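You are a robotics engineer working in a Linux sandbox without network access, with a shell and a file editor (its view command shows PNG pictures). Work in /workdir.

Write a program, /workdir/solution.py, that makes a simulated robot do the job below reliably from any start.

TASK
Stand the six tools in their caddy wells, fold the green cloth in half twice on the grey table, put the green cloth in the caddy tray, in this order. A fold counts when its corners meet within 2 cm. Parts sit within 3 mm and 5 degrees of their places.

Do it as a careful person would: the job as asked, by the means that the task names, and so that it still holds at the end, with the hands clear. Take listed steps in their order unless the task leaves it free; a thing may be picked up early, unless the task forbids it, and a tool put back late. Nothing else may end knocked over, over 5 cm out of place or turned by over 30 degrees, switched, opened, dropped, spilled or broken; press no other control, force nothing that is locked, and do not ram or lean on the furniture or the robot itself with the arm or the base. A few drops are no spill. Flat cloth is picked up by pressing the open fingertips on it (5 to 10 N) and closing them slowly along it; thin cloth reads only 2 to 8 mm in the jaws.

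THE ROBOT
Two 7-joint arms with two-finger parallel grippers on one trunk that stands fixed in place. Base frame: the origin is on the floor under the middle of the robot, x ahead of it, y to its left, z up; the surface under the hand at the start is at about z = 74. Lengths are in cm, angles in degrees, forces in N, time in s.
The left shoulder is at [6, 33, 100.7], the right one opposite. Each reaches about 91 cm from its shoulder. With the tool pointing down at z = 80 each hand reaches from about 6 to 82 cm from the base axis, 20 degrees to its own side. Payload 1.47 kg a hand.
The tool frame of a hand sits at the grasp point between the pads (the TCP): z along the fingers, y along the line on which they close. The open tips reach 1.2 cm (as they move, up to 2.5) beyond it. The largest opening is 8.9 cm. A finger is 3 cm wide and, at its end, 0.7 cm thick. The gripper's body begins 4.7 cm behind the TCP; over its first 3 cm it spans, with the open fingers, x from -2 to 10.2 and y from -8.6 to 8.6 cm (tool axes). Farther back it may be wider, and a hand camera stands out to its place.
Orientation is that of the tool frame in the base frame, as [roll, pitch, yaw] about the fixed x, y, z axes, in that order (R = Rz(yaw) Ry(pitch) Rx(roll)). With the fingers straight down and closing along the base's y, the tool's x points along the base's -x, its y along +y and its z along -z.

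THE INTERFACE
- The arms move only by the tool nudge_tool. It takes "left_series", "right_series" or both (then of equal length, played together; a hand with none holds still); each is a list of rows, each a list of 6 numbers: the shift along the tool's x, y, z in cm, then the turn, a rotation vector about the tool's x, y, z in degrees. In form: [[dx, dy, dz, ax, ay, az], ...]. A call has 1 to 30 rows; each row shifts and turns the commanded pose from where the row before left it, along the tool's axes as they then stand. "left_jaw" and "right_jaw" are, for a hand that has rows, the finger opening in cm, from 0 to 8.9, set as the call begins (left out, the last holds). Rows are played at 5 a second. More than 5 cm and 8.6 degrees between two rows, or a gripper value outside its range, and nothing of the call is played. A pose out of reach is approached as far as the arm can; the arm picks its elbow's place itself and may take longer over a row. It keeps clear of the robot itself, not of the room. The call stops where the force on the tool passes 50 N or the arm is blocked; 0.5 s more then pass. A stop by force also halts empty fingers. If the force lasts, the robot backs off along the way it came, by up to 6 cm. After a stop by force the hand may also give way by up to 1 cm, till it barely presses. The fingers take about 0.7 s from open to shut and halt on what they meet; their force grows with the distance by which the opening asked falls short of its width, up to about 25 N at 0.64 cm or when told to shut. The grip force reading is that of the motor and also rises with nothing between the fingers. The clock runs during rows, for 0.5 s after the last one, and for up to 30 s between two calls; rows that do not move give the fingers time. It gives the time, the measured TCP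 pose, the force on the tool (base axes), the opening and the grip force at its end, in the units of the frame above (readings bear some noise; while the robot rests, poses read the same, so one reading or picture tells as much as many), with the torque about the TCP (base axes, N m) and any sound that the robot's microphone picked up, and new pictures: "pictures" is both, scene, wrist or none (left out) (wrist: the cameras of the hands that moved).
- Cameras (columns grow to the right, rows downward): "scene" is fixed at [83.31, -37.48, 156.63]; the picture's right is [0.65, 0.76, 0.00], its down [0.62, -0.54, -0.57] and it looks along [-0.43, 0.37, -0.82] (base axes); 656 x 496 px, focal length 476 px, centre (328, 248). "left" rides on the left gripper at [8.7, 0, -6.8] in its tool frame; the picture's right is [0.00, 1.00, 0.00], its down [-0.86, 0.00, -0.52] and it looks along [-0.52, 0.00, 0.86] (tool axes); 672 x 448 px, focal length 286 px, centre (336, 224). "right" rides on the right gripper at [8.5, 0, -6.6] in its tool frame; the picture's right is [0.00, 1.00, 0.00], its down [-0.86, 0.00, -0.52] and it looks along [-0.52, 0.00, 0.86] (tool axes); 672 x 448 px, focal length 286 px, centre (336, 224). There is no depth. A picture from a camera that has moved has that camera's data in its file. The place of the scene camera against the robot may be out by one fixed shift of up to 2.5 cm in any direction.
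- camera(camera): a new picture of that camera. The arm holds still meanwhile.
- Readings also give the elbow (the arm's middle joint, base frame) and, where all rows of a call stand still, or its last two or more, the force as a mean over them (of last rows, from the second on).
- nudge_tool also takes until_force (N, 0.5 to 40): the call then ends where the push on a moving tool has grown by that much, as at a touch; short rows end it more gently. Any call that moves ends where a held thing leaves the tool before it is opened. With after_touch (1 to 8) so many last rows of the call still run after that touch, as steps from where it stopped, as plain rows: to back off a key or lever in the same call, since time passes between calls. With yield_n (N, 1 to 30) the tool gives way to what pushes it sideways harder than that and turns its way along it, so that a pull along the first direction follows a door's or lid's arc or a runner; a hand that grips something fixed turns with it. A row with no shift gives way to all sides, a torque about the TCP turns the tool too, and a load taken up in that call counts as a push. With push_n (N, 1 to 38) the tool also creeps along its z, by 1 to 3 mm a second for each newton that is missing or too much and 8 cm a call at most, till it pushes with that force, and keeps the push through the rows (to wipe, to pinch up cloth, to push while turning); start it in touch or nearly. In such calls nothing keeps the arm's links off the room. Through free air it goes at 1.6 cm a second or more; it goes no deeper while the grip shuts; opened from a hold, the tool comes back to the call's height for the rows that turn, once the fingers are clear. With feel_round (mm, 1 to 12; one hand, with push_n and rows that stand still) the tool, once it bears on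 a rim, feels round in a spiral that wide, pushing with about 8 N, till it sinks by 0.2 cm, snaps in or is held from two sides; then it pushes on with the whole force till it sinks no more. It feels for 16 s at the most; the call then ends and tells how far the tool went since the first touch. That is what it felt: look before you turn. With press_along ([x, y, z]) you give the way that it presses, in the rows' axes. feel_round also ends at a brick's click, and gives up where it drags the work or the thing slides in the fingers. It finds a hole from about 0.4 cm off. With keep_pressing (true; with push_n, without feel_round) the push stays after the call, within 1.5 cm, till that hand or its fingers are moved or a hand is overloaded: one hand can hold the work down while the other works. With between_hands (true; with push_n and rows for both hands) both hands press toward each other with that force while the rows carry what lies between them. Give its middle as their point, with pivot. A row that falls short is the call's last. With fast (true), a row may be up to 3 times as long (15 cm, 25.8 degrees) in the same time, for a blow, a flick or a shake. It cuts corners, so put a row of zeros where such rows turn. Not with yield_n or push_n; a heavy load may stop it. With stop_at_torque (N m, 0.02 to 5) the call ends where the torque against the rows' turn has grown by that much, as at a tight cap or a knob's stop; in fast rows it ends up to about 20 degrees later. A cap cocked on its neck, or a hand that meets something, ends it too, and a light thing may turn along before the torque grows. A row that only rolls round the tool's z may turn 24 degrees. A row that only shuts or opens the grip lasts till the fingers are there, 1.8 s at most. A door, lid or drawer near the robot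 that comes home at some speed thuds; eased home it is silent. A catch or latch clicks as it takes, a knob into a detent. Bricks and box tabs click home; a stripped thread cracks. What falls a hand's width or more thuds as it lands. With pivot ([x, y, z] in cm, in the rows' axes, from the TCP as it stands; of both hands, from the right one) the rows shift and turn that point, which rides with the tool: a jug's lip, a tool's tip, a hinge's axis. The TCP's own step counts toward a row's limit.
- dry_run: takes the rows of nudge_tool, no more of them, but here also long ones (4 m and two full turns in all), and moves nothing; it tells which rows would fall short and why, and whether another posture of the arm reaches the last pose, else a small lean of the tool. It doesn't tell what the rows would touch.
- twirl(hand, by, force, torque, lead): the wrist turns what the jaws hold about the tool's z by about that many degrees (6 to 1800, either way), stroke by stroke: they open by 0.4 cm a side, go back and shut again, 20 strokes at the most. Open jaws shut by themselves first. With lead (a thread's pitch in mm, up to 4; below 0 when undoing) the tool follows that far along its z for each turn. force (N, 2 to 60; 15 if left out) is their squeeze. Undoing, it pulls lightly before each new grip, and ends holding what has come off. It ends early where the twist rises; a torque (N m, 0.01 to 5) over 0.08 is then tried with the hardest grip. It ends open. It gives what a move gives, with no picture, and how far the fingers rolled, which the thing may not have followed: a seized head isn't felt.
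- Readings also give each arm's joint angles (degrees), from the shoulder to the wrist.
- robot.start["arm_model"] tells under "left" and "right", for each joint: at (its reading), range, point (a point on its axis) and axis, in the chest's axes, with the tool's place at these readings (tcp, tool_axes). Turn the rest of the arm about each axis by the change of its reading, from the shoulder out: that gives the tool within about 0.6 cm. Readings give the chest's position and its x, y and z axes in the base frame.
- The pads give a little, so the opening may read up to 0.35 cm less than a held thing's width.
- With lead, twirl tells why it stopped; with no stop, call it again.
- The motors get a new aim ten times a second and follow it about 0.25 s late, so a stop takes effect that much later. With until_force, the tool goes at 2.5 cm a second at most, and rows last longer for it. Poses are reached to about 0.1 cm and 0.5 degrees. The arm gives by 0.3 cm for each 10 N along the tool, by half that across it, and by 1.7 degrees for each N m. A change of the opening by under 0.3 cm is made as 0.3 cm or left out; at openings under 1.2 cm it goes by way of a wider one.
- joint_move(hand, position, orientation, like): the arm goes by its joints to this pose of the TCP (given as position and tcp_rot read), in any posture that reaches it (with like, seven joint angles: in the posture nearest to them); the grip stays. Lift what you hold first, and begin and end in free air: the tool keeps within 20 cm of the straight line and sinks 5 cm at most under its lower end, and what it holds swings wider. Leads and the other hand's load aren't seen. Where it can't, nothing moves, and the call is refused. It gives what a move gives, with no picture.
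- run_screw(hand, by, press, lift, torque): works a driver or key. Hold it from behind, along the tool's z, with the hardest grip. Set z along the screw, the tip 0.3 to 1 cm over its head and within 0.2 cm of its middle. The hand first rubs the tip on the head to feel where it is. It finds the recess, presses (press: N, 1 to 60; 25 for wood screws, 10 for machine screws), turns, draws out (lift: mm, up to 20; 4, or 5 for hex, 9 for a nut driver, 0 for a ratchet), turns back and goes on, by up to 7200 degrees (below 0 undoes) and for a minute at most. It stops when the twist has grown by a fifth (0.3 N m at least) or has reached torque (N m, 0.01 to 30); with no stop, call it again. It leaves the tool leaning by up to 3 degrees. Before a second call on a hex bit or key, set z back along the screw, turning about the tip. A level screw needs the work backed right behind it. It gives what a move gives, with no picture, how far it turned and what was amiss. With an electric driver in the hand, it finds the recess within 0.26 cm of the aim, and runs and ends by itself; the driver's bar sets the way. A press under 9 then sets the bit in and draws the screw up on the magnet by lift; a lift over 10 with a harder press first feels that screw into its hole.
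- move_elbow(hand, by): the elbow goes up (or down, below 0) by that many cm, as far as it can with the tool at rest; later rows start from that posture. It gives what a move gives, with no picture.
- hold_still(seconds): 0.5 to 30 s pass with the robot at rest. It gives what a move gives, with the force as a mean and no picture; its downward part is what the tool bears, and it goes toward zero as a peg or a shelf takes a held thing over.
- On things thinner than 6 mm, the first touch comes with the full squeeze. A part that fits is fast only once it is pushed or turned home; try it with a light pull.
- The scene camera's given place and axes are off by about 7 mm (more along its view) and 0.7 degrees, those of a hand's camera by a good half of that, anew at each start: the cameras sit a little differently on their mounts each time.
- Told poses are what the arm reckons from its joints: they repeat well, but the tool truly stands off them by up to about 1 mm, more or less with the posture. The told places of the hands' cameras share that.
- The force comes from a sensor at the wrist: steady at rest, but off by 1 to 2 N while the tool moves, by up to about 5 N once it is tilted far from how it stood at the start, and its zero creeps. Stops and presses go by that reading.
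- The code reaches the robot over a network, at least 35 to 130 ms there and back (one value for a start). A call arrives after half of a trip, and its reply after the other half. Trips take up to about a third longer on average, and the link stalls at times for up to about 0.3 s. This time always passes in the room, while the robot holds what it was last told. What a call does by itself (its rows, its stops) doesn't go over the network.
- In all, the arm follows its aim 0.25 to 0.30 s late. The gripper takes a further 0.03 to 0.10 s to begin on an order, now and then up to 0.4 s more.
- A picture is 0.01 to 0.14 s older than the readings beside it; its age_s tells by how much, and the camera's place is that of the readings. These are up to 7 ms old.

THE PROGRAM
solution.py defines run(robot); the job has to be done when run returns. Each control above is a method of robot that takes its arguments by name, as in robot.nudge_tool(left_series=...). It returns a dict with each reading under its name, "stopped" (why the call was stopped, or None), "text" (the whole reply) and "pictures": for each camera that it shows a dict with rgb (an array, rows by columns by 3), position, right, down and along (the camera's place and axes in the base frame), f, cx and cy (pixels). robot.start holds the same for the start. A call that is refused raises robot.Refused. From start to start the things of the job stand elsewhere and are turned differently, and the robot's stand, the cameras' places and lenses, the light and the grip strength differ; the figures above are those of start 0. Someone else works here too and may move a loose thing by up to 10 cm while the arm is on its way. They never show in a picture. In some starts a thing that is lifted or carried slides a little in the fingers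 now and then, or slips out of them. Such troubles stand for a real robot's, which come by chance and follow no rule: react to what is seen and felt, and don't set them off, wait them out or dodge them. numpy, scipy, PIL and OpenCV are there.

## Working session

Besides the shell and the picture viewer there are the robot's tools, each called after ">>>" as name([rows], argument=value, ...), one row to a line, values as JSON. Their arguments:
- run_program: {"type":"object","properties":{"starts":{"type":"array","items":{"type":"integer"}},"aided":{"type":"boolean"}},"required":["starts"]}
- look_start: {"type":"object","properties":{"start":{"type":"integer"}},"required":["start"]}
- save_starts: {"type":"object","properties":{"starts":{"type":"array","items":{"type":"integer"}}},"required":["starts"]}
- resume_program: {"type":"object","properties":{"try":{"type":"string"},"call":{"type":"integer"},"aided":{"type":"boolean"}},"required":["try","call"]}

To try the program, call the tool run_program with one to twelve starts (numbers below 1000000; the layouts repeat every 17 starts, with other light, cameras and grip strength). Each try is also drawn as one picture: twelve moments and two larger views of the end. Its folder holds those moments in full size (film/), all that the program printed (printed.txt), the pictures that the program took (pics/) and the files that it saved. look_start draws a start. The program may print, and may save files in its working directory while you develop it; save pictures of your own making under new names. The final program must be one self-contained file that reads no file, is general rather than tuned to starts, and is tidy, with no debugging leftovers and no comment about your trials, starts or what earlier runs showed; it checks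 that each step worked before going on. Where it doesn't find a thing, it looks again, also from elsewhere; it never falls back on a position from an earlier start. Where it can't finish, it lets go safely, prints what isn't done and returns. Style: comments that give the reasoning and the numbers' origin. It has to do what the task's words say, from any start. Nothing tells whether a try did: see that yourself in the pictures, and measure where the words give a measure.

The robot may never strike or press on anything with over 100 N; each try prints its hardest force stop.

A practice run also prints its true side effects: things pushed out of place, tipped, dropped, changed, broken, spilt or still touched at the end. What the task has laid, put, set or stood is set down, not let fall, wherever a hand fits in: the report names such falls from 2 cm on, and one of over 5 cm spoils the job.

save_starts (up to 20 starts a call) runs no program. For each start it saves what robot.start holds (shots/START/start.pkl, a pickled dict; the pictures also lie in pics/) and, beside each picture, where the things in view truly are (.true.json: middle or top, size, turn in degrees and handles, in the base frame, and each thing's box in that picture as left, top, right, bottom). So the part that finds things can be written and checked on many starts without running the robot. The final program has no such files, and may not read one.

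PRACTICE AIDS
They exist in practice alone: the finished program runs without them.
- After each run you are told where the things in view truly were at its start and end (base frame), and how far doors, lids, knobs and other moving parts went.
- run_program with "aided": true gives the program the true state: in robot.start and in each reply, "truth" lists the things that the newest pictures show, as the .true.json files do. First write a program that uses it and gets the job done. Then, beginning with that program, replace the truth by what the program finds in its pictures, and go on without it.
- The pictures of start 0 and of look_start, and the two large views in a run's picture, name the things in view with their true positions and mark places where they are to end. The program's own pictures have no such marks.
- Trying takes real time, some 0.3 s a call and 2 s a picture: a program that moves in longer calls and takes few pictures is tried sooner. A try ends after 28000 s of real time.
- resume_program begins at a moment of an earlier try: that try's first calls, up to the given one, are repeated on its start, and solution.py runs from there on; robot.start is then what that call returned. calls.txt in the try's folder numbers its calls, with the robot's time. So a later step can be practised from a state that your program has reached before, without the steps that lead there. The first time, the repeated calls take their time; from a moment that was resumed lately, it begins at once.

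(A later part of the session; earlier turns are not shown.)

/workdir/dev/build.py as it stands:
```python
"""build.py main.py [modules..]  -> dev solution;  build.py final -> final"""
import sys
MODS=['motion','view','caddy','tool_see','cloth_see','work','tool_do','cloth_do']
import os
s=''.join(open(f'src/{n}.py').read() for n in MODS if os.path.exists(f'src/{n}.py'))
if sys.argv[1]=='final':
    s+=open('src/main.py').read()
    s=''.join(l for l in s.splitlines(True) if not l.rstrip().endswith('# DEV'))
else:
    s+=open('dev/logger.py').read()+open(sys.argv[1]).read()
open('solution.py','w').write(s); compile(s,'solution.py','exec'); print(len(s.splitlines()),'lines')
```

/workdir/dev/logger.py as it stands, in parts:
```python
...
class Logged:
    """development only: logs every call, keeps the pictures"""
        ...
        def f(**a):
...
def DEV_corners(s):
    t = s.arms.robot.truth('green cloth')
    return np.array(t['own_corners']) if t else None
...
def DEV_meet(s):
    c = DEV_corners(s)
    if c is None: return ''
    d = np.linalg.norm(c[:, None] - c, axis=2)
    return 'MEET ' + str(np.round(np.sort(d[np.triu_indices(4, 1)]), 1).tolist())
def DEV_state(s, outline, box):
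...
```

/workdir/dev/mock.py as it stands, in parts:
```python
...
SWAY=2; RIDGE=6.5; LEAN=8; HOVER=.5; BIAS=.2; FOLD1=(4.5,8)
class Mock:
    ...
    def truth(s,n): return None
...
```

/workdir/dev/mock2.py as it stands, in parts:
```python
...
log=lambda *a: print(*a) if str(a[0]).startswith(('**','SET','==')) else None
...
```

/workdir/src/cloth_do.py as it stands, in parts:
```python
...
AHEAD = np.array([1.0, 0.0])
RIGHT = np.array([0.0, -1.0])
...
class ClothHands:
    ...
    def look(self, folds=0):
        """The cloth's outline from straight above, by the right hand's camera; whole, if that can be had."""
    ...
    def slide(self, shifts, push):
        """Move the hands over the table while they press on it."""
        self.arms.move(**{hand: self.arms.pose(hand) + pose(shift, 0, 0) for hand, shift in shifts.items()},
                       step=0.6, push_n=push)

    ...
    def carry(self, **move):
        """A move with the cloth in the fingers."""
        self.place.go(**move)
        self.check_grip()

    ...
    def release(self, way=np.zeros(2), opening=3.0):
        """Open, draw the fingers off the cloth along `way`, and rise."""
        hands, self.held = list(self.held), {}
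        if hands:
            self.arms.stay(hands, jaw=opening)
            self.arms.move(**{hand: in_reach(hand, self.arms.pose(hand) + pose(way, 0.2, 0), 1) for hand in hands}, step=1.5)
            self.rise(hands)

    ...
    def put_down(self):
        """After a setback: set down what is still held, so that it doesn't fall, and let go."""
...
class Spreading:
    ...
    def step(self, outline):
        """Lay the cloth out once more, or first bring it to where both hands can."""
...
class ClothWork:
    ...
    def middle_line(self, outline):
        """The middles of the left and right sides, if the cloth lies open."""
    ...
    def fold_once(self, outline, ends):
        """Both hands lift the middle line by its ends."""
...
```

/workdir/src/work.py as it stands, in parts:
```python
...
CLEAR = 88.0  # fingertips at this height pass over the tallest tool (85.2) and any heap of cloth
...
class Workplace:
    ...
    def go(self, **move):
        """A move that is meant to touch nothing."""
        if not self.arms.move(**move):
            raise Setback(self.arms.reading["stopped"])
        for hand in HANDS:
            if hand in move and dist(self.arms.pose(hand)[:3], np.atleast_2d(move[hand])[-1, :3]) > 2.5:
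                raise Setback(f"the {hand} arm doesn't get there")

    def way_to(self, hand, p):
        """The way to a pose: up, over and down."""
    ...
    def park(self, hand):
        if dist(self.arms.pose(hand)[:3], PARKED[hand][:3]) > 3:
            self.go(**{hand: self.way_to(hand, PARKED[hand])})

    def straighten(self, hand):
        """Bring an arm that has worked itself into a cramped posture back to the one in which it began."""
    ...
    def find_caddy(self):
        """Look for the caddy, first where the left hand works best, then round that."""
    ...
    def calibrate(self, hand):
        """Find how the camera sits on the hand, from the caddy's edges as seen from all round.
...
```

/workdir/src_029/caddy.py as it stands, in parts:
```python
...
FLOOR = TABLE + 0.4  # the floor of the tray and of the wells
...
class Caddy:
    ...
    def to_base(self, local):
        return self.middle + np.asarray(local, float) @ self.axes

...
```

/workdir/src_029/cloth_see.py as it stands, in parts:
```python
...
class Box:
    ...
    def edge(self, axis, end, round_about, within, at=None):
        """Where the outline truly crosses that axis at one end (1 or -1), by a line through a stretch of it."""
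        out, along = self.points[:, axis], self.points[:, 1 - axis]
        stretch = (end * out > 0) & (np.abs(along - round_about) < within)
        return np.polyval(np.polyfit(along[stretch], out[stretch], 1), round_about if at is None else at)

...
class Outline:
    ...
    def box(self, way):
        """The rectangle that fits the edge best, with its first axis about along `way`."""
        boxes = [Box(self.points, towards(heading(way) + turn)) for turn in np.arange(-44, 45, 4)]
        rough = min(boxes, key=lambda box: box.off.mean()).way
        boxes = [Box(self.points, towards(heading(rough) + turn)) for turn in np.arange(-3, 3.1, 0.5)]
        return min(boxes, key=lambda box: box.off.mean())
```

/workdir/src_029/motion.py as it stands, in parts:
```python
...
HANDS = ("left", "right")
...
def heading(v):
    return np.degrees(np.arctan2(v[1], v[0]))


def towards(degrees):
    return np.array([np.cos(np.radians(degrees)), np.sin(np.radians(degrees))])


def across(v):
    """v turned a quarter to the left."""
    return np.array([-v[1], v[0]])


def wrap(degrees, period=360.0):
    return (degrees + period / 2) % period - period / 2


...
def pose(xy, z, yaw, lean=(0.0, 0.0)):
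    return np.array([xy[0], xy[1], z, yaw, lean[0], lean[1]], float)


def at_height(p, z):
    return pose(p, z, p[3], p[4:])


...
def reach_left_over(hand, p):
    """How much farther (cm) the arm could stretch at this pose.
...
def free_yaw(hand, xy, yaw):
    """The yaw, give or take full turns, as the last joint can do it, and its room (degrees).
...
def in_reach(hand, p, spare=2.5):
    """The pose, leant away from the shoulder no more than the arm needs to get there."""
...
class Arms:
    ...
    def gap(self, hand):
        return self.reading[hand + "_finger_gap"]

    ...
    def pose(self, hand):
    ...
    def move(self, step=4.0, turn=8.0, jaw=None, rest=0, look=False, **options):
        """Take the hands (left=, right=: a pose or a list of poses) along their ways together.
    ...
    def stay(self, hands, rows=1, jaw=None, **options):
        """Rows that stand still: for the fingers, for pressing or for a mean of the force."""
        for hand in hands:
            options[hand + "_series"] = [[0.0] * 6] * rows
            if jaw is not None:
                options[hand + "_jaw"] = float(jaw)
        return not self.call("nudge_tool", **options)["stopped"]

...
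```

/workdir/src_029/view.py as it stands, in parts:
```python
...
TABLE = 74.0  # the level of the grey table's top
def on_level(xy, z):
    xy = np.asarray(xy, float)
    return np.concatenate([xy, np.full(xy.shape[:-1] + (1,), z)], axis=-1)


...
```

```bash
cd /workdir && cat > dev/f2.py <<'EOF'
BIAS = 0.15; FOLD1 = (4.5, 8); SWAY = 2
def guarded(c, f, *a):
    try: return f(c, *a)
    except (ValueError, TypeError, IndexError) as e: log("SETBACK code", repr(e))
    except Setback as s:
        log('SETBACK', s); c.hands.put_down()
        if 'get there' in str(s):
            for h in HANDS: c.place.straighten(h); c.place.park(h)
def close(c, hs, opening, push, step=0.75):
    c.arms.stay(hs, 2, push_n=push)
    for g in (*np.arange(opening - step, 1.4, -step), 0): c.arms.stay(hs, 1, jaw=g, push_n=push)
def shot(c, box, label):
    c.arms.stay(HANDS, 1, pictures='wrist'); C = DEV_corners(c); C0 = c.C0
    way = across(box.way); sg = np.sign((C0[:, :2] - box.middle) @ way); inward = -sg * ((C - C0)[:, :2] @ way)
    top = np.array([C0[k, 2] >= C0[sg == sg[k], 2].max() for k in range(4)])
    log('**', label, 'gaps', c.arms.gap('left'), c.arms.gap('right'), 'top %.1f bottom %.1f' % (inward[top].sum(), inward[~top].sum()), c.arms.robot.n)
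def turned(p, about, by, to):
    R = np.array([towards(by), across(towards(by))]).T
    return pose(to + R @ (p[:2] - about), p[2], p[3] + by, R @ p[4:])
def fold2(c, outline, box, names, leans=(22, 10), inset=(2.0, 1.7)):
    hands, arms = c.hands, c.arms; c.C0 = DEV_corners(c); v = box.way
    poses = {}
    for hand, end, lean, ins in zip(HANDS, (1, -1), leans, inset):
        mid = np.mean([box.edge(1, s, end * 2.5, 3.5, end * 6) for s in (1, -1)])
        point = box.to_base((box.edge(0, end, 0, 2.5) - end * ins, mid))
        poses[hand] = pose(point, TABLE + 1.5 * np.sin(np.radians(lean)), free_yaw(hand, point, heading(v))[0], -lean * end * v)
    log('  poses', poses, reach_left_over('left', poses['left']))
    L, R = poses['left'], poses['right']
    c.place.go(left=c.place.way_to('left', at_height(L, CLEAR) + pose((0, 12), 0, 0)), right=c.place.way_to('right', at_height(R, CLEAR) + pose(-5 * v, 0, 0)), jaw=4.5)
    c.place.go(left=[at_height(L, CLEAR - 2), at_height(L, TABLE + 3)], right=[at_height(R, CLEAR - 2) + pose(-3 * v, 0, 0), at_height(R, TABLE + 3)], step=3)
    def down(hs): arms.move(**{h: at_height(poses[h], poses[h][2] - 0.5) for h in hs}, step=0.45, until_force=3)
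    for k, name in enumerate(names):
        hs = HANDS if k == 0 else ['right']
        opening = 6.0 if name == 'wide' else 4.5
        if k == 0 and name in ('first', 'wide'):
            down(['left']); close(c, ['left'], 4.5, 7); hs = ['right']
            arms.move(left=at_height(L, L[2] + 1.5), right=at_height(R, TABLE + 3.5), jaw={'right': opening}, step=1); shot(c, box, 'left')
        elif k: arms.stay(['right'], 1, jaw=opening)
        down(hs)
        if name == 'expose':
            arms.stay(hs, 1, push_n=3); hands.slide({'right': 1.2 * v}, 3)
            arms.move(right=[at_height(R, R[2] + 1) + pose(1.2 * v, 0, 0), at_height(R, R[2] + 1)], step=1); shot(c, box, 'exposed'); down(['right'])
        close(c, hs, opening, 14 if name == 'hard' else 8); hands.held = {h: 4.5 for h in HANDS}
        arms.move(**{h: at_height(poses[h], poses[h][2] + 1.5) for h in HANDS}, step=1); shot(c, box, name)
        if 0.32 <= arms.gap('right') <= 0.55 or k == len(names) - 1: break
        arms.move(right=at_height(R, R[2] - 0.5), step=0.45, until_force=1.5)
        arms.stay(['right'], 1, push_n=6); arms.stay(['right'], 1, jaw=opening, push_n=6)
        arms.move(right=at_height(R, R[2] + 2), step=1)
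    hands.carry(**{h: at_height(poses[h], TABLE + 6) for h in HANDS}, step=1.5); shot(c, box, 'up6')
    by = wrap(90 - heading(v)); x, y = 35, hands.line - 8
    ends = {h: turned(poses[h], L[:2], by, np.array([x, y])) for h in HANDS}
    ways = {h: [at_height(poses[h], TABLE + 17.5) + pose((3, 0), 0, 0)] for h in HANDS}
    for s in (0.25, 0.5, 0.75, 1):
        to = (1 - s) * (L[:2] + (3, 0)) + s * np.array([x + 26, y])
        for h in HANDS: ways[h].append(in_reach(h, at_height(turned(poses[h], L[:2], s * by, to), TABLE + 17.5)))
    hands.carry(**ways, step=2.5, turn=6, rest=2); shot(c, box, 'hang'); log('** hang', DEV_meet(c), np.round(DEV_corners(c) - arms.pose('right')[:3], 1).tolist())
    path = ((-25, 14.2, 0), (-17, 12.3, 0), (-13.5, 11, 0), (-2, 2.1, 20), (0, 1.2, 20)); way = -AHEAD
    hands.carry(**{h: [in_reach(h, pose(e[:2] + on * way, TABLE + z, e[3], e[4:] - lean * way)) for on, z, lean in path] for h, e in ends.items()}, step=2)
    shot(c, box, 'laid'); log('** laid', DEV_meet(c))
    hands.release(2.5 * way, opening=1.5)
    hands.where, hands.laid_at = np.array([x + 7, y - 6]), None; c.folds, c.fold_way = 2, way
def to_fold1(c, n=7, allowed=1.3):
    c.allowed = allowed
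    for k in range(n):
        o = c.hands.look(0); DEV_state(c, o, o.box(RIGHT))
        if (ends := c.middle_line(o)) is not None: guarded(c, lambda c: c.fold_once(o, ends))
        elif k < n - 1: c.allowed += 0.2 * (o.area > 930); guarded(c, lambda c: c.spreading.step(o))
        if c.folds: return True
def bare(robot):
    place = Workplace(Logged(robot)); place.find_caddy()
    for t in place.tools:
        tr = place.arms.robot.truth(t.name)
        if tr: t.foot = on_level(tr['centre'][:2], FLOOR)
    place.calibrate('right')
    c = ClothWork(place)
    c.rng = np.random.default_rng(int(abs(sum(robot.start['left_joint angles']) * 100 + sum(robot.start['right_position']) * 1000)))
    return c
EOF
(cat dev/f2.py; cat <<'EOF'
def run(robot):
    c = bare(robot)
    if not to_fold1(c, 6): return
    o = c.hands.look(1); box = o.box(c.fold_way); DEV_state(c, o, box)
    names = list(c.rng.permutation(['plain', 'first', 'wide', 'expose', 'hard']))[:3]
    guarded(c, fold2, o, box, names)
    o = c.hands.look(2); DEV_state(c, o, o.box(c.fold_way))
EOF
) > dev/m_f2.py; python3 dev/build.py dev/m_f2.py; cat dev/mock2.py; cat dev/sum2.sh
```

```text
1911 lines
"""mock2.py main.py run call 'code' : runs code with c on the kinematic stand-in"""
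import sys
main,RUN,n,code=sys.argv[1:5]; sys.argv[1]='none'
exec(open('/workdir/dev/mock.py').read())
exec(open('/workdir/dev/'+main).read())
run='runs/'+RUN; d=load(f'{run}/r{int(n):03d}.pkl'); v=View(d['pictures']['right'],mount_of(run))
Mock.truth=lambda s,name: truth(d,name)
place=setup(run); place.view=lambda h:v; c=ClothWork(place); c.rng=np.random.default_rng(1)
log=lambda *a: print(*a) if str(a[0]).startswith(('**','SET','==')) else None
exec(code); print('t',place.arms.robot.t)
for d in runs/$1_*; do echo "--- ${d#runs/} $(grep 'work area' $d/log.txt | head -1 | cut -c10-19) $(grep -m1 LAND $d/log.txt)"; sed -n '/work area/,$p' $d/log.txt | grep -E '^== |STRETCH|SETBACK|PINCH|GRIP|DRAG|FETCH|  ears|^\*\*' | awk '/== spread/{printf "%s a%s#%s |",e,$3,$4;e="";next} /ears/{e=" "$2" "$3" "$4" "$5;next} /STRETCH/{printf "(%.0f %s%s)\n",$2,$6,$5;next} /SETBACK/{printf "SB:%s\n",substr($0,9,60);next} /PINCH/{if($4<9)printf "%s%s%s%s ",$2,$3,$4,($10>0?"L"$10:"");next} /GRIP/{printf "[%s %s] ",$4,$5;next} /^==/{gsub(/  +/," ");gsub(/, /,",");printf "\n %s ",$0;next} {gsub(/  +/," ");printf "%s ",$0}'; echo; done | grep -v '^$' | sed -E 's/([0-9]\.[0-9])[0-9]+([] ])/\1\2/g'
```

```bash
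cd /workdir && timeout 300 python3 dev/mock2.py m_f2.py 033_start3 186 'c.fold_way=-AHEAD; o=Outline(v,TABLE+.24); box=o.box(c.fold_way); fold2(c,o,box,["expose","wide"]); fold2(c,o,box,["first"])' 2>&1 | tail -20
```

```text
** exposed gaps 4.5 4.5 top 0.0 bottom 0.0 0
** expose gaps 0.7 0.7 top 0.0 bottom 0.0 0
** wide gaps 0.7 0.7 top 0.0 bottom 0.0 0
** up6 gaps 0.7 0.7 top 0.0 bottom 0.0 0
** hang gaps 0.7 0.7 top 0.0 bottom 0.0 0
** hang MEET [0.6, 0.9, 30.9, 31.3, 31.3, 31.7] [[-11.8, -13.2, -16.7], [-11.6, 18.1, -16.4], [-11.7, 18.5, -17.2], [-11.8, -12.8, -17.1]]
** laid gaps 0.7 0.7 top 0.0 bottom 0.0 0
** laid MEET [0.6, 0.9, 30.9, 31.3, 31.3, 31.7]
** left gaps 0.7 4.5 top 0.0 bottom 0.0 0
** first gaps 0.7 0.7 top 0.0 bottom 0.0 0
** up6 gaps 0.7 0.7 top 0.0 bottom 0.0 0
** hang gaps 0.7 0.7 top 0.0 bottom 0.0 0
** hang MEET [0.6, 0.9, 30.9, 31.3, 31.3, 31.7] [[-11.8, -13.2, -16.7], [-11.6, 18.1, -16.4], [-11.7, 18.5, -17.2], [-11.8, -12.8, -17.1]]
** laid gaps 0.7 0.7 top 0.0 bottom 0.0 0
** laid MEET [0.6, 0.9, 30.9, 31.3, 31.3, 31.7]
t 95.39999999999998
```

>>> run_program(starts=[0,1,2,3,5,6,7,8,10,11,13,15], aided=true)

```text
start 0: the program crashed; ended at 296 s after 114 calls; force stops 0; side effects: none; picture: runs/036_start0/film.png
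truly, at the start (base frame, cm): putty pot middle [41.5, 10.2, 76.9], turned -91.0 degrees; lens fluid bottle middle [42.1, 17.2, 77.4], turned -91.0 degrees; air blower middle [32.6, 14.3, 79.8], turned -91.0 degrees; red lens brush middle [32.2, 20.8, 78.8], turned -91.0 degrees; screen spray middle [33.0, 7.6, 79.5], turned -91.0 degrees; swab tube middle [41.2, 22.5, 78.5], turned -91.0 degrees; green cloth middle [52.0, -23.1, 75.6], its own corners [[56.9, -13.6, 74.1], [49.6, -18.9, 74.1], [45.6, -36.6, 74.1], [61.5, -19.9, 74.1]], 27% lying open; grey table top [63.5, -37.2, 74.0], turned -90.0 degrees; caddy tray top [37.4, 14.8, 74.4], turned -91.0 degrees; cleaning caddy middle [42.4, 14.7, 75.2], turned -91.0 degrees; thumb nut middle [51.3, 44.2, 83.6], turned -90.0 degrees; scrap tray middle [53.5, 35.5, 75.2], turned -90.0 degrees; battery cell middle [51.3, 47.1, 78.1], turned -90.0 degrees; contact lid middle [51.3, 50.5, 82.2], turned -90.0 degrees; cell frame middle [51.3, 50.5, 81.0], turned -90.0 degrees; scorched cell middle [51.3, 49.4, 78.1], turned -90.0 degrees
truly, at the end (base frame, cm): putty pot middle [41.5, 10.2, 76.9], turned -91.0 degrees; lens fluid bottle middle [42.1, 17.2, 77.4], turned -91.0 degrees; air blower middle [32.6, 14.3, 79.8], turned -91.0 degrees; red lens brush middle [32.2, 20.8, 78.8], turned -91.0 degrees; screen spray middle [33.0, 7.6, 79.5], turned -91.0 degrees; swab tube middle [41.2, 22.5, 78.5], turned -91.0 degrees; green cloth middle [40.1, -24.7, 74.5], its own corners [[48.0, -31.3, 75.2], [47.2, -32.6, 74.1], [49.0, -31.5, 74.4], [49.0, -30.1, 74.7]], 27% lying open; grey table top [63.5, -37.2, 74.0], turned -90.0 degrees; cleaning caddy middle [42.4, 14.7, 75.2], turned -91.0 degrees; thumb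 nut middle [51.3, 44.2, 83.6], turned -90.0 degrees; scrap tray middle [53.5, 35.5, 75.2], turned -90.0 degrees
Traceback (most recent call last):
  File "solution.py", line 1911, in run
    o = c.hands.look(2); DEV_state(c, o, o.box(c.fold_way))
  File "solution.py", line 1213, in look
    view = place.look("right", aimed(on_level(self.where, TABLE), z, -180, tilt=18, off=17))
  File "solution.py", line 882, in look
    self.go(**{hand: self.way_to(hand, in_reach(hand, p))}, jaw=jaw, rest=1, look=True)
    ~~~~~~~^^^^^^^^^^^^^^^^^^^^^^^^^^^^^^^^^^^^^^^^^^^^^^^^^^^^^^^^^^^^^^^^^^^^^^^^^^^^
  File "solution.py", line 848, in go
    raise Setback(f"the {hand} arm doesn't get there")
<run_path>.Setback: the right arm doesn't get there

start 1: the program ran to its end; ended at 281 s after 102 calls; force stops 0; side effects: none; picture: runs/036_start1/film.png
truly, at the start (base frame, cm): putty pot middle [45.2, 3.5, 76.9], turned 52.0 degrees; lens fluid bottle middle [40.5, -1.7, 77.4], turned 52.0 degrees; air blower middle [49.8, -5.2, 79.8], turned 52.0 degrees; red lens brush middle [46.2, -10.6, 78.8], turned 52.0 degrees; screen spray middle [53.5, 0.4, 79.5], turned 52.0 degrees; swab tube middle [38.0, -6.5, 78.5], turned 52.0 degrees; green cloth middle [36.2, -38.8, 76.1], its own corners [[42.7, -30.0, 74.1], [33.1, -36.1, 74.1], [27.5, -49.4, 74.1], [42.8, -38.8, 74.2]], 19% lying open; grey table top [58.5, -47.2, 74.0], turned -90.0 degrees; caddy tray top [45.7, -2.7, 74.4], turned 52.0 degrees; cleaning caddy middle [41.8, 0.4, 75.2], turned 52.0 degrees; thumb nut middle [46.3, 34.2, 83.6], turned -90.0 degrees; scrap tray middle [48.5, 25.5, 75.2], turned -90.0 degrees; battery cell middle [46.3, 37.1, 78.1], turned -90.0 degrees; contact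 lid middle [46.3, 40.5, 82.2], turned -90.0 degrees; cell frame middle [46.3, 40.5, 81.0], turned -90.0 degrees; powerpack base middle [46.3, 40.5, 79.0], turned -90.0 degrees
truly, at the end (base frame, cm): putty pot middle [45.2, 3.5, 76.9], turned 52.0 degrees; lens fluid bottle middle [40.5, -1.7, 77.4], turned 52.0 degrees; air blower middle [49.8, -5.2, 79.8], turned 52.0 degrees; red lens brush middle [46.2, -10.6, 78.8], turned 52.0 degrees; screen spray middle [53.5, 0.4, 79.5], turned 52.0 degrees; swab tube middle [38.0, -6.5, 78.5], turned 52.0 degrees; green cloth middle [42.0, -37.2, 74.3], its own corners [[50.7, -22.2, 74.1], [49.1, -53.8, 74.1], [49.6, -52.4, 74.3], [47.7, -21.3, 74.6]], 51% lying open; grey table top [58.5, -47.2, 74.0], turned -90.0 degrees; caddy tray top [45.7, -2.7, 74.4], turned 52.0 degrees; new cell middle [46.3, 55.5, 77.7], turned -90.0 degrees; cell stand middle [46.3, 55.5, 75.1], turned -90.0 degrees; scrap tray middle [48.5, 25.5, 75.2], turned -90.0 degrees

start 2: the program ran to its end; ended at 331 s after 145 calls; force stops 0; side effects: none; picture: runs/036_start2/film.png
truly, at the start (base frame, cm): putty pot middle [38.2, 14.7, 76.9], turned 87.0 degrees; lens fluid bottle middle [37.2, 7.7, 77.4], turned 87.0 degrees; air blower middle [46.9, 10.1, 79.8], turned 87.0 degrees; red lens brush middle [47.0, 3.6, 78.8], turned 87.0 degrees; screen spray middle [46.8, 16.8, 79.5], turned 87.0 degrees; swab tube middle [37.9, 2.4, 78.5], turned 87.0 degrees; green cloth middle [44.5, -22.7, 75.7], its own corners [[51.0, -13.9, 74.2], [42.4, -20.2, 74.1], [34.7, -29.7, 74.1], [54.2, -20.1, 74.1]], 25% lying open; grey table top [58.5, -42.2, 74.0], turned -90.0 degrees; caddy tray top [42.1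, 9.9, 74.4], turned 87.0 degrees; cleaning caddy middle [37.1, 10.2, 75.2], turned 87.0 degrees; thumb nut middle [46.3, 39.2, 83.6], turned -90.0 degrees; scrap tray middle [48.5, 30.5, 75.2], turned -90.0 degrees; contact lid middle [46.3, 45.5, 82.2], turned -90.0 degrees; battery cell middle [46.3, 42.1, 78.1], turned -90.0 degrees; cell frame middle [46.3, 45.5, 81.0], turned -90.0 degrees
truly, at the end (base frame, cm): putty pot middle [38.2, 14.7, 76.9], turned 87.0 degrees; lens fluid bottle middle [37.2, 7.7, 77.4], turned 87.0 degrees; air blower middle [46.9, 10.1, 79.8], turned 87.0 degrees; red lens brush middle [47.0, 3.6, 78.8], turned 87.0 degrees; screen spray middle [46.8, 16.8, 79.5], turned 87.0 degrees; swab tube middle [37.9, 2.4, 78.5], turned 87.0 degrees; green cloth middle [40.2, -25.2, 74.6], its own corners [[47.3, -33.1, 75.2], [44.5, -33.2, 74.9], [47.7, -32.7, 74.5], [48.5, -32.6, 74.4]], 27% lying open; grey table top [58.5, -42.2, 74.0], turned -90.0 degrees; caddy tray top [42.1, 9.9, 74.4], turned 87.0 degrees; cleaning caddy middle [37.1, 10.2, 75.2], turned 87.0 degrees; thumb nut middle [46.3, 39.2, 83.6], turned -90.0 degrees; scrap tray middle [48.5, 30.5, 75.2], turned -90.0 degrees; contact lid middle [46.3, 45.5, 82.2], turned -90.0 degrees; powerpack base middle [46.3, 45.5, 79.0], turned -90.0 degrees

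start 3: the program crashed; ended at 315 s after 144 calls; force stops 0; side effects: none; picture: runs/036_start3/film.png
truly, at the start (base frame, cm): putty pot middle [44.9, 8.7, 76.9], turned 94.0 degrees; lens fluid bottle middle [44.9, 1.7, 77.4], turned 94.0 degrees; air blower middle [54.1, 5.4, 79.8], turned 94.0 degrees; red lens brush middle [55.1, -1.0, 78.8], turned 94.0 degrees; screen spray middle [53.1, 12.1, 79.5], turned 94.0 degrees; swab tube middle [46.3, -3.5, 78.5], turned 94.0 degrees; green cloth middle [39.2, -26.8, 75.6], its own corners [[46.1, -18.1, 74.1], [37.2, -22.1, 74.1], [29.3, -36.1, 74.1], [47.8, -25.8, 74.2]], 25% lying open; grey table top [58.5, -42.2, 74.0], turned -90.0 degrees; caddy tray top [49.4, 4.6, 74.4], turned 94.0 degrees; cleaning caddy middle [44.4, 4.2, 75.2], turned 94.0 degrees; scrap tray middle [48.5, 30.5, 75.2], turned -90.0 degrees; thumb nut middle [46.3, 39.2, 83.6], turned -90.0 degrees; battery cell middle [46.3, 42.1, 78.1], turned -90.0 degrees; contact lid middle [46.3, 45.5, 82.2], turned -90.0 degrees; cell frame middle [46.3, 45.5, 81.0], turned -90.0 degrees; powerpack base middle [46.3, 45.5, 79.0], turned -90.0 degrees
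truly, at the end (base frame, cm): putty pot middle [44.9, 8.7, 76.9], turned 94.0 degrees; lens fluid bottle middle [44.9, 1.7, 77.4], turned 94.0 degrees; air blower middle [54.1, 5.4, 79.8], turned 94.0 degrees; red lens brush middle [55.1, -1.0, 78.8], turned 94.0 degrees; screen spray middle [53.1, 12.1, 79.5], turned 94.0 degrees; swab tube middle [46.3, -3.5, 78.5], turned 94.0 degrees; green cloth middle [40.7, -24.8, 74.6], its own corners [[47.7, -33.2, 74.4], [46.0, -33.2, 74.1], [48.4, -31.8, 74.1], [48.1, -32.6, 74.2]], 26% lying open; grey table top [58.5, -42.2, 74.0], turned -90.0 degrees; caddy tray top [49.4, 4.6, 74.4], turned 94.0 degrees; cleaning caddy middle [44.4, 4.2, 75.2], turned 94.0 degrees; scrap tray middle [48.5, 30.5, 75.2], turned -90.0 degrees
Traceback (most recent call last):
  File "solution.py", line 1911, in run
    o = c.hands.look(2); DEV_state(c, o, o.box(c.fold_way))
  File "solution.py", line 1213, in look
    view = place.look("right", aimed(on_level(self.where, TABLE), z, -180, tilt=18, off=17))
  File "solution.py", line 882, in look
    self.go(**{hand: self.way_to(hand, in_reach(hand, p))}, jaw=jaw, rest=1, look=True)
    ~~~~~~~^^^^^^^^^^^^^^^^^^^^^^^^^^^^^^^^^^^^^^^^^^^^^^^^^^^^^^^^^^^^^^^^^^^^^^^^^^^^
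  File "solution.py", line 848, in go
    raise Setback(f"the {hand} arm doesn't get there")
<run_path>.Setback: the right arm doesn't get there

start 5: the program ran to its end; ended at 272 s after 103 calls; force stops 0; side effects: none; picture: runs/036_start5/film.png
truly, at the start (base frame, cm): putty pot middle [39.1, -3.0, 76.9], turned -87.0 degrees; lens fluid bottle middle [39.3, 4.0, 77.4], turned -87.0 degrees; air blower middle [29.9, 0.6, 79.8], turned -87.0 degrees; red lens brush middle [29.1, 7.0, 78.8], turned -87.0 degrees; screen spray middle [30.7, -6.1, 79.5], turned -87.0 degrees; swab tube middle [38.1, 9.2, 78.5], turned -87.0 degrees; green cloth middle [39.4, -24.9, 76.0], its own corners [[46.9, -17.4, 74.6], [37.9, -21.9, 74.1], [34.9, -37.3, 74.1], [45.3, -22.1, 74.1]], 23% lying open; grey table top [58.5, -42.2, 74.0], turned -90.0 degrees; caddy tray top [34.7, 1.3, 74.4], turned -87.0 degrees; cleaning caddy middle [39.7, 1.5, 75.2], turned -87.0 degrees; scrap tray middle [48.5, 30.5, 75.2], turned -90.0 degrees; thumb nut middle [46.3, 39.2, 83.6], turned -90.0 degrees; battery cell middle [46.3, 42.1, 78.1], turned -90.0 degrees; contact lid middle [46.3, 45.5, 82.2], turned -90.0 degrees; cell frame middle [46.3, 45.5, 81.0], turned -90.0 degrees
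truly, at the end (base frame, cm): putty pot middle [39.1, -3.0, 76.9], turned -87.0 degrees; lens fluid bottle middle [39.3, 4.0, 77.4], turned -87.0 degrees; air blower middle [29.9, 0.6, 79.8], turned -87.0 degrees; red lens brush middle [29.1, 7.0, 78.8], turned -87.0 degrees; screen spray middle [30.7, -6.1, 79.5], turned -87.0 degrees; swab tube middle [38.1, 9.2, 78.5], turned -87.0 degrees; green cloth middle [46.2, -29.0, 74.3], its own corners [[29.2, -14.2, 74.6], [35.2, -43.0, 74.1], [61.2, -45.2, 74.4], [60.6, -14.2, 74.3]], 87% lying open; grey table top [58.5, -42.2, 74.0], turned -90.0 degrees; caddy tray top [34.7, 1.3, 74.4], turned -87.0 degrees; cleaning caddy middle [39.7, 1.5, 75.2], turned -87.0 degrees; thumb nut middle [46.3, 39.2, 83.6], turned -90.0 degrees; scrap tray middle [48.5, 30.5, 75.2], turned -90.0 degrees; contact lid middle [46.3, 45.5, 82.2], turned -90.0 degrees; cell frame middle [46.3, 45.5, 81.0], turned -90.0 degrees; powerpack base middle [46.3, 45.5, 79.0], turned -90.0 degrees; thumb nut middle [46.3, 51.8, 83.6], turned -90.0 degrees

start 6: the program crashed; ended at 260 s after 108 calls; force stops 0; side effects: none; picture: runs/036_start6/film.png
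truly, at the start (base frame, cm): putty pot middle [44.4, 12.8, 76.9], turned 122.0 degrees; lens fluid bottle middle [47.6, 6.6, 77.4], turned 122.0 degrees; air blower middle [54.1, 14.2, 79.8], turned 122.0 degrees; red lens brush middle [58.0, 8.9, 78.8], turned 122.0 degrees; screen spray middle [50.2, 19.6, 79.5], turned 122.0 degrees; swab tube middle [51.3, 2.6, 78.5], turned 122.0 degrees; green cloth middle [44.3, -29.9, 75.6], its own corners [[51.2, -20.2, 74.1], [43.2, -25.9, 74.1], [33.8, -39.2, 74.1], [49.8, -34.7, 74.1]], 24% lying open; grey table top [63.5, -42.2, 74.0], turned -90.0 degrees; caddy tray top [50.3, 11.2, 74.4], turned 122.0 degrees; cleaning caddy middle [46.1, 8.6, 75.2], turned 122.0 degrees; thumb nut middle [51.3, 39.2, 83.6], turned -90.0 degrees; scrap tray middle [53.5, 30.5, 75.2], turned -90.0 degrees; battery cell middle [51.3, 42.1, 78.1], turned -90.0 degrees; contact lid middle [51.3, 45.5, 82.2], turned -90.0 degrees; cell frame middle [51.3, 45.5, 81.0], turned -90.0 degrees; scorched cell middle [51.3, 44.4, 78.1], turned -90.0 degrees
truly, at the end (base frame, cm): putty pot middle [44.4, 12.8, 76.9], turned 122.0 degrees; lens fluid bottle middle [47.6, 6.6, 77.4], turned 122.0 degrees; air blower middle [54.1, 14.2, 79.8], turned 122.0 degrees; red lens brush middle [58.0, 8.9, 78.8], turned 122.0 degrees; screen spray middle [50.2, 19.6, 79.5], turned 122.0 degrees; swab tube middle [51.3, 2.6, 78.5], turned 122.0 degrees; green cloth middle [40.5, -24.8, 74.6], its own corners [[47.6, -32.0, 74.6], [46.1, -33.0, 74.1], [50.6, -30.5, 74.6], [46.4, -32.1, 74.3]], 28% lying open; grey table top [63.5, -42.2, 74.0], turned -90.0 degrees; caddy tray top [50.3, 11.2, 74.4], turned 122.0 degrees; cleaning caddy middle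 [46.1, 8.6, 75.2], turned 122.0 degrees
Traceback (most recent call last):
  File "solution.py", line 1911, in run
    o = c.hands.look(2); DEV_state(c, o, o.box(c.fold_way))
  File "solution.py", line 1213, in look
    view = place.look("right", aimed(on_level(self.where, TABLE), z, -180, tilt=18, off=17))
  File "solution.py", line 882, in look
    self.go(**{hand: self.way_to(hand, in_reach(hand, p))}, jaw=jaw, rest=1, look=True)
    ~~~~~~~^^^^^^^^^^^^^^^^^^^^^^^^^^^^^^^^^^^^^^^^^^^^^^^^^^^^^^^^^^^^^^^^^^^^^^^^^^^^
  File "solution.py", line 848, in go
    raise Setback(f"the {hand} arm doesn't get there")
<run_path>.Setback: the right arm doesn't get there

start 7: the program crashed; ended at 260 s after 104 calls; force stops 0; side effects: none; picture: runs/036_start7/film.png
truly, at the start (base frame, cm): putty pot middle [45.5, 17.9, 76.9], turned 88.0 degrees; lens fluid bottle middle [44.7, 10.9, 77.4], turned 88.0 degrees; air blower middle [54.3, 13.5, 79.8], turned 88.0 degrees; red lens brush middle [54.6, 7.0, 78.8], turned 88.0 degrees; screen spray middle [54.1, 20.2, 79.5], turned 88.0 degrees; swab tube middle [45.5, 5.5, 78.5], turned 88.0 degrees; green cloth middle [40.6, -21.8, 76.0], its own corners [[46.8, -15.1, 74.5], [37.4, -18.1, 74.1], [34.9, -33.4, 74.1], [48.5, -22.4, 74.1]], 22% lying open; grey table top [58.5, -32.2, 74.0], turned -90.0 degrees; caddy tray top [49.5, 13.2, 74.4], turned 88.0 degrees; cleaning caddy middle [44.5, 13.4, 75.2], turned 88.0 degrees; scrap tray middle [48.5, 40.5, 75.2], turned -90.0 degrees; thumb nut middle [46.3, 49.2, 83.6], turned -90.0 degrees; battery cell middle [46.3, 52.1, 78.1], turned -90.0 degrees; contact lid middle [46.3, 55.5, 82.2], turned -90.0 degrees; cell frame middle [46.3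, 55.5, 81.0], turned -90.0 degrees
truly, at the end (base frame, cm): putty pot middle [45.5, 17.9, 76.9], turned 88.0 degrees; lens fluid bottle middle [44.7, 10.9, 77.4], turned 88.0 degrees; air blower middle [54.3, 13.5, 79.8], turned 88.0 degrees; red lens brush middle [54.6, 7.0, 78.8], turned 88.0 degrees; screen spray middle [54.1, 20.2, 79.5], turned 88.0 degrees; swab tube middle [45.5, 5.5, 78.5], turned 88.0 degrees; green cloth middle [40.9, -25.0, 74.4], its own corners [[47.4, -33.1, 74.6], [49.0, -31.8, 75.0], [48.5, -33.1, 74.1], [46.4, -33.3, 74.2]], 26% lying open; grey table top [58.5, -32.2, 74.0], turned -90.0 degrees; caddy tray top [49.5, 13.2, 74.4], turned 88.0 degrees; cleaning caddy middle [44.5, 13.4, 75.2], turned 88.0 degrees; scrap tray middle [48.5, 40.5, 75.2], turned -90.0 degrees; thumb nut middle [46.3, 49.2, 83.6], turned -90.0 degrees
Traceback (most recent call last):
  File "solution.py", line 1911, in run
    o = c.hands.look(2); DEV_state(c, o, o.box(c.fold_way))
  File "solution.py", line 1213, in look
    view = place.look("right", aimed(on_level(self.where, TABLE), z, -180, tilt=18, off=17))
  File "solution.py", line 882, in look
    self.go(**{hand: self.way_to(hand, in_reach(hand, p))}, jaw=jaw, rest=1, look=True)
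    ~~~~~~~^^^^^^^^^^^^^^^^^^^^^^^^^^^^^^^^^^^^^^^^^^^^^^^^^^^^^^^^^^^^^^^^^^^^^^^^^^^^
  File "solution.py", line 848, in go
    raise Setback(f"the {hand} arm doesn't get there")
<run_path>.Setback: the right arm doesn't get there

start 8: the program ran to its end; ended at 287 s after 134 calls; force stops 1, the hardest at 61 N; side effects: none; picture: runs/036_start8/film.png
truly, at the start (base frame, cm): putty pot middle [45.4, 12.5, 76.9], turned 91.0 degrees; lens fluid bottle middle [45.1, 5.5, 77.4], turned 91.0 degrees; air blower middle [54.5, 8.7, 79.8], turned 91.0 degrees; red lens brush middle [55.1, 2.2, 78.8], turned 91.0 degrees; screen spray middle [53.8, 15.4, 79.5], turned 91.0 degrees; swab tube middle [46.2, 0.2, 78.5], turned 91.0 degrees; green cloth middle [42.6, -32.7, 75.7], its own corners [[46.6, -23.7, 74.1], [37.8, -29.6, 74.1], [32.4, -40.9, 74.1], [48.3, -34.6, 74.7]], 26% lying open; grey table top [58.5, -47.2, 74.0], turned -90.0 degrees; caddy tray top [49.7, 8.1, 74.4], turned 91.0 degrees; cleaning caddy middle [44.7, 8.0, 75.2], turned 91.0 degrees; thumb nut middle [46.3, 34.2, 83.6], turned -90.0 degrees; scrap tray middle [48.5, 25.5, 75.2], turned -90.0 degrees; contact lid middle [46.3, 40.5, 82.2], turned -90.0 degrees; cell frame middle [46.3, 40.5, 81.0], turned -90.0 degrees; powerpack base middle [46.3, 40.5, 79.0], turned -90.0 degrees; thumb nut middle [46.3, 46.8, 83.6], turned -90.0 degrees
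truly, at the end (base frame, cm): putty pot middle [45.4, 12.5, 76.9], turned 91.0 degrees; lens fluid bottle middle [45.1, 5.5, 77.4], turned 91.0 degrees; air blower middle [54.5, 8.7, 79.8], turned 91.0 degrees; red lens brush middle [55.1, 2.2, 78.8], turned 91.0 degrees; screen spray middle [53.8, 15.4, 79.5], turned 91.0 degrees; swab tube middle [46.2, 0.2, 78.5], turned 91.0 degrees; green cloth middle [51.3, -28.1, 76.6], its own corners [[56.6, -30.8, 74.1], [56.7, -34.0, 74.1], [54.9, -33.4, 74.4], [56.8, -32.8, 74.1]], 15% lying open; grey table top [58.5, -47.2, 74.0], turned -90.0 degrees; caddy tray top [49.7, 8.1, 74.4], turned 91.0 degrees; thumb nut middle [46.3, 46.8, 83.6], turned -90.0 degrees; contact lid middle [46.3, 40.5, 82.2], turned -90.0 degrees; thumb nut middle [46.3, 34.2, 83.6], turned -90.0 degrees; cell frame middle [46.3, 40.5, 81.0], turned -90.0 degrees; new cell middle [46.3, 55.5, 77.7], turned -90.0 degrees; powerpack base middle [46.3, 40.5, 79.0], turned -90.0 degrees; cell stand middle [46.3, 55.5, 75.1], turned -90.0 degrees

start 10: the program crashed; ended at 371 s after 152 calls; force stops 0; side effects: none; picture: runs/036_start10/film.png
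truly, at the start (base frame, cm): putty pot middle [42.8, 1.6, 76.9], turned -78.0 degrees; lens fluid bottle middle [41.8, 8.6, 77.4], turned -78.0 degrees; air blower middle [33.2, 3.6, 79.8], turned -78.0 degrees; red lens brush middle [31.3, 9.8, 78.8], turned -78.0 degrees; screen spray middle [35.1, -2.8, 79.5], turned -78.0 degrees; swab tube middle [39.7, 13.5, 78.5], turned -78.0 degrees; green cloth middle [41.6, -29.6, 75.9], its own corners [[47.8, -20.5, 74.1], [38.5, -25.6, 74.1], [31.4, -38.1, 74.1], [44.3, -30.0, 74.2]], 21% lying open; grey table top [58.5, -42.2, 74.0], turned -90.0 degrees; caddy tray top [37.8, 5.1, 74.4], turned -78.0 degrees; cleaning caddy middle [42.7, 6.2, 75.2], turned -78.0 degrees; thumb nut middle [46.3, 39.2, 83.6], turned -90.0 degrees; scrap tray middle [48.5, 30.5, 75.2], turned -90.0 degrees; orange t-shirt middle [83.7, -42.9, 78.4], its own corners (two of the hem, then the upper outer ends) [[74.3, -43.7, 74.3], [84.7, -41.1, 74.2], [75.6, -55.8, 75.2], [76.8, -37.0, 74.1]], the middle of its top edge [94.7, -46.1, 74.5], 12% lying open
truly, at the end (base frame, cm): putty pot middle [42.8, 1.6, 76.9], turned -78.0 degrees; lens fluid bottle middle [41.8, 8.6, 77.4], turned -78.0 degrees; air blower middle [33.2, 3.6, 79.8], turned -78.0 degrees; red lens brush middle [31.3, 9.8, 78.8], turned -78.0 degrees; screen spray middle [35.1, -2.8, 79.5], turned -78.0 degrees; swab tube middle [39.7, 13.5, 78.5], turned -78.0 degrees; green cloth middle [41.1, -24.6, 74.6], its own corners [[48.9, -31.0, 76.5], [49.0, -30.1, 76.2], [49.3, -32.3, 74.8], [45.9, -31.9, 75.1]], 26% lying open; grey table top [58.5, -42.2, 74.0], turned -90.0 degrees; caddy tray top [37.8, 5.1, 74.4], turned -78.0 degrees; cleaning caddy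 middle [42.7, 6.2, 75.2], turned -78.0 degrees
Traceback (most recent call last):
  File "solution.py", line 1911, in run
    o = c.hands.look(2); DEV_state(c, o, o.box(c.fold_way))
  File "solution.py", line 1213, in look
    view = place.look("right", aimed(on_level(self.where, TABLE), z, -180, tilt=18, off=17))
  File "solution.py", line 882, in look
    self.go(**{hand: self.way_to(hand, in_reach(hand, p))}, jaw=jaw, rest=1, look=True)
    ~~~~~~~^^^^^^^^^^^^^^^^^^^^^^^^^^^^^^^^^^^^^^^^^^^^^^^^^^^^^^^^^^^^^^^^^^^^^^^^^^^^
  File "solution.py", line 848, in go
    raise Setback(f"the {hand} arm doesn't get there")
<run_path>.Setback: the right arm doesn't get there

start 11: the program ran to its end; ended at 302 s after 129 calls; force stops 0; side effects: none; picture: runs/036_start11/film.png
truly, at the start (base frame, cm): putty pot middle [41.2, 14.5, 76.9], turned 105.0 degrees; lens fluid bottle middle [42.5, 7.6, 77.4], turned 105.0 degrees; air blower middle [50.9, 12.9, 79.8], turned 105.0 degrees; red lens brush middle [53.0, 6.8, 78.8], turned 105.0 degrees; screen spray middle [48.7, 19.3, 79.5], turned 105.0 degrees; swab tube middle [44.8, 2.7, 78.5], turned 105.0 degrees; green cloth middle [42.4, -24.7, 75.7], its own corners [[51.2, -17.4, 74.2], [42.1, -21.3, 74.1], [31.2, -32.2, 74.1], [48.6, -29.1, 74.1]], 20% lying open; grey table top [58.5, -42.2, 74.0], turned -90.0 degrees; caddy tray top [46.4, 11.2, 74.4], turned 105.0 degrees; cleaning caddy middle [41.6, 10.0, 75.2], turned 105.0 degrees; thumb nut middle [46.3, 39.2, 83.6], turned -90.0 degrees; scrap tray middle [48.5, 30.5, 75.2], turned -90.0 degrees; contact lid middle [46.3, 45.5, 82.2], turned -90.0 degrees; battery cell middle [46.3, 42.1, 78.1], turned -90.0 degrees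; cell frame middle [46.3, 45.5, 81.0], turned -90.0 degrees; scorched cell middle [46.3, 44.4, 78.1], turned -90.0 degrees
truly, at the end (base frame, cm): putty pot middle [41.2, 14.5, 76.9], turned 105.0 degrees; lens fluid bottle middle [42.5, 7.6, 77.4], turned 105.0 degrees; air blower middle [50.9, 12.9, 79.8], turned 105.0 degrees; red lens brush middle [53.0, 6.8, 78.8], turned 105.0 degrees; screen spray middle [48.7, 19.3, 79.5], turned 105.0 degrees; swab tube middle [44.8, 2.7, 78.5], turned 105.0 degrees; green cloth middle [38.6, -26.7, 74.2], its own corners [[22.6, -10.9, 74.1], [23.1, -42.5, 74.2], [54.6, -42.4, 74.1], [51.5, -13.1, 74.1]], 99% lying open; grey table top [58.5, -42.2, 74.0], turned -90.0 degrees; caddy tray top [46.4, 11.2, 74.4], turned 105.0 degrees; cleaning caddy middle [41.6, 10.0, 75.2], turned 105.0 degrees; scrap tray middle [48.5, 30.5, 75.2], turned -90.0 degrees

start 13: the program ran to its end; ended at 302 s after 129 calls; force stops 0; side effects: none; picture: runs/036_start13/film.png
truly, at the start (base frame, cm): putty pot middle [37.7, 6.9, 76.9], turned 159.0 degrees; lens fluid bottle middle [44.1, 3.9, 77.4], turned 159.0 degrees; air blower middle [44.8, 13.8, 79.8], turned 159.0 degrees; red lens brush middle [51.0, 11.9, 78.8], turned 159.0 degrees; screen spray middle [38.3, 15.8, 79.5], turned 159.0 degrees; swab tube middle [49.4, 2.9, 78.5], turned 159.0 degrees; green cloth middle [34.7, -22.5, 75.9], its own corners [[43.0, -15.4, 74.5], [32.5, -19.7, 74.1], [26.1, -32.0, 74.1], [43.0, -21.2, 74.1]], 23% lying open; grey table top [58.5, -42.2, 74.0], turned -90.0 degrees; caddy tray top [43.5, 9.2, 74.4], turned 159.0 degrees; cleaning caddy middle [41.6, 4.5, 75.2], turned 159.0 degrees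; thumb nut middle [46.3, 39.2, 83.6], turned -90.0 degrees; scrap tray middle [48.5, 30.5, 75.2], turned -90.0 degrees; contact lid middle [46.3, 45.5, 82.2], turned -90.0 degrees; cell frame middle [46.3, 45.5, 81.0], turned -90.0 degrees; powerpack base middle [46.3, 45.5, 79.0], turned -90.0 degrees
truly, at the end (base frame, cm): putty pot middle [37.7, 6.9, 76.9], turned 159.0 degrees; lens fluid bottle middle [44.1, 3.9, 77.4], turned 159.0 degrees; air blower middle [44.8, 13.8, 79.8], turned 159.0 degrees; red lens brush middle [51.0, 11.9, 78.8], turned 159.0 degrees; screen spray middle [38.3, 15.8, 79.5], turned 159.0 degrees; swab tube middle [49.4, 2.9, 78.5], turned 159.0 degrees; green cloth middle [41.2, -28.9, 74.5], its own corners [[49.7, -35.7, 74.3], [48.3, -36.7, 74.7], [48.9, -35.7, 74.1], [49.7, -35.4, 74.2]], 26% lying open; grey table top [58.5, -42.2, 74.0], turned -90.0 degrees; caddy tray top [43.5, 9.2, 74.4], turned 159.0 degrees; cleaning caddy middle [41.6, 4.5, 75.2], turned 159.0 degrees; scrap tray middle [48.5, 30.5, 75.2], turned -90.0 degrees

start 15: the program ran to its end; ended at 307 s after 136 calls; force stops 0; side effects: none; picture: runs/036_start15/film.png
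truly, at the start (base frame, cm): putty pot middle [38.6, 13.5, 76.9], turned -125.0 degrees; lens fluid bottle middle [43.1, 18.9, 77.4], turned -125.0 degrees; air blower middle [33.5, 21.9, 79.8], turned -125.0 degrees; red lens brush middle [36.9, 27.5, 78.8], turned -125.0 degrees; screen spray middle [30.1, 16.1, 79.5], turned -125.0 degrees; swab tube middle [45.3, 23.8, 78.5], turned -125.0 degrees; green cloth middle [43.9, -19.5, 75.5], its own corners [[51.0, -10.1, 74.1], [42.5, -16.4, 74.1], [33.3, -31.0, 74.1], [53.4, -23.3, 74.1]], 27% lying open; grey table top [58.5, -32.2, 74.0], turned -90.0 degrees; caddy tray top [37.8, 19.5, 74.4], turned -125.0 degrees; thumb nut middle [46.3, 49.2, 83.6], turned -90.0 degrees; cleaning caddy middle [41.9, 16.7, 75.2], turned -125.0 degrees; scrap tray middle [48.5, 40.5, 75.2], turned -90.0 degrees; battery cell middle [46.3, 52.1, 78.1], turned -90.0 degrees; contact lid middle [46.3, 55.5, 82.2], turned -90.0 degrees; cell frame middle [46.3, 55.5, 81.0], turned -90.0 degrees; powerpack base middle [46.3, 55.5, 79.0], turned -90.0 degrees
truly, at the end (base frame, cm): putty pot middle [38.6, 13.5, 76.9], turned -125.0 degrees; lens fluid bottle middle [43.1, 18.9, 77.4], turned -125.0 degrees; air blower middle [33.5, 21.9, 79.8], turned -125.0 degrees; red lens brush middle [36.9, 27.5, 78.8], turned -125.0 degrees; screen spray middle [30.1, 16.1, 79.5], turned -125.0 degrees; swab tube middle [45.3, 23.8, 78.5], turned -125.0 degrees; green cloth middle [40.8, -24.9, 74.5], its own corners [[47.0, -32.8, 75.8], [48.0, -31.3, 74.1], [48.6, -33.0, 74.2], [49.2, -32.3, 74.5]], 27% lying open; grey table top [58.5, -32.2, 74.0], turned -90.0 degrees; caddy tray top [37.8, 19.5, 74.4], turned -125.0 degrees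; cleaning caddy middle [41.9, 16.7, 75.2], turned -125.0 degrees; scrap tray middle [48.5, 40.5, 75.2], turned -90.0 degrees; thumb nut middle [46.3, 49.2, 83.6], turned -90.0 degrees
```

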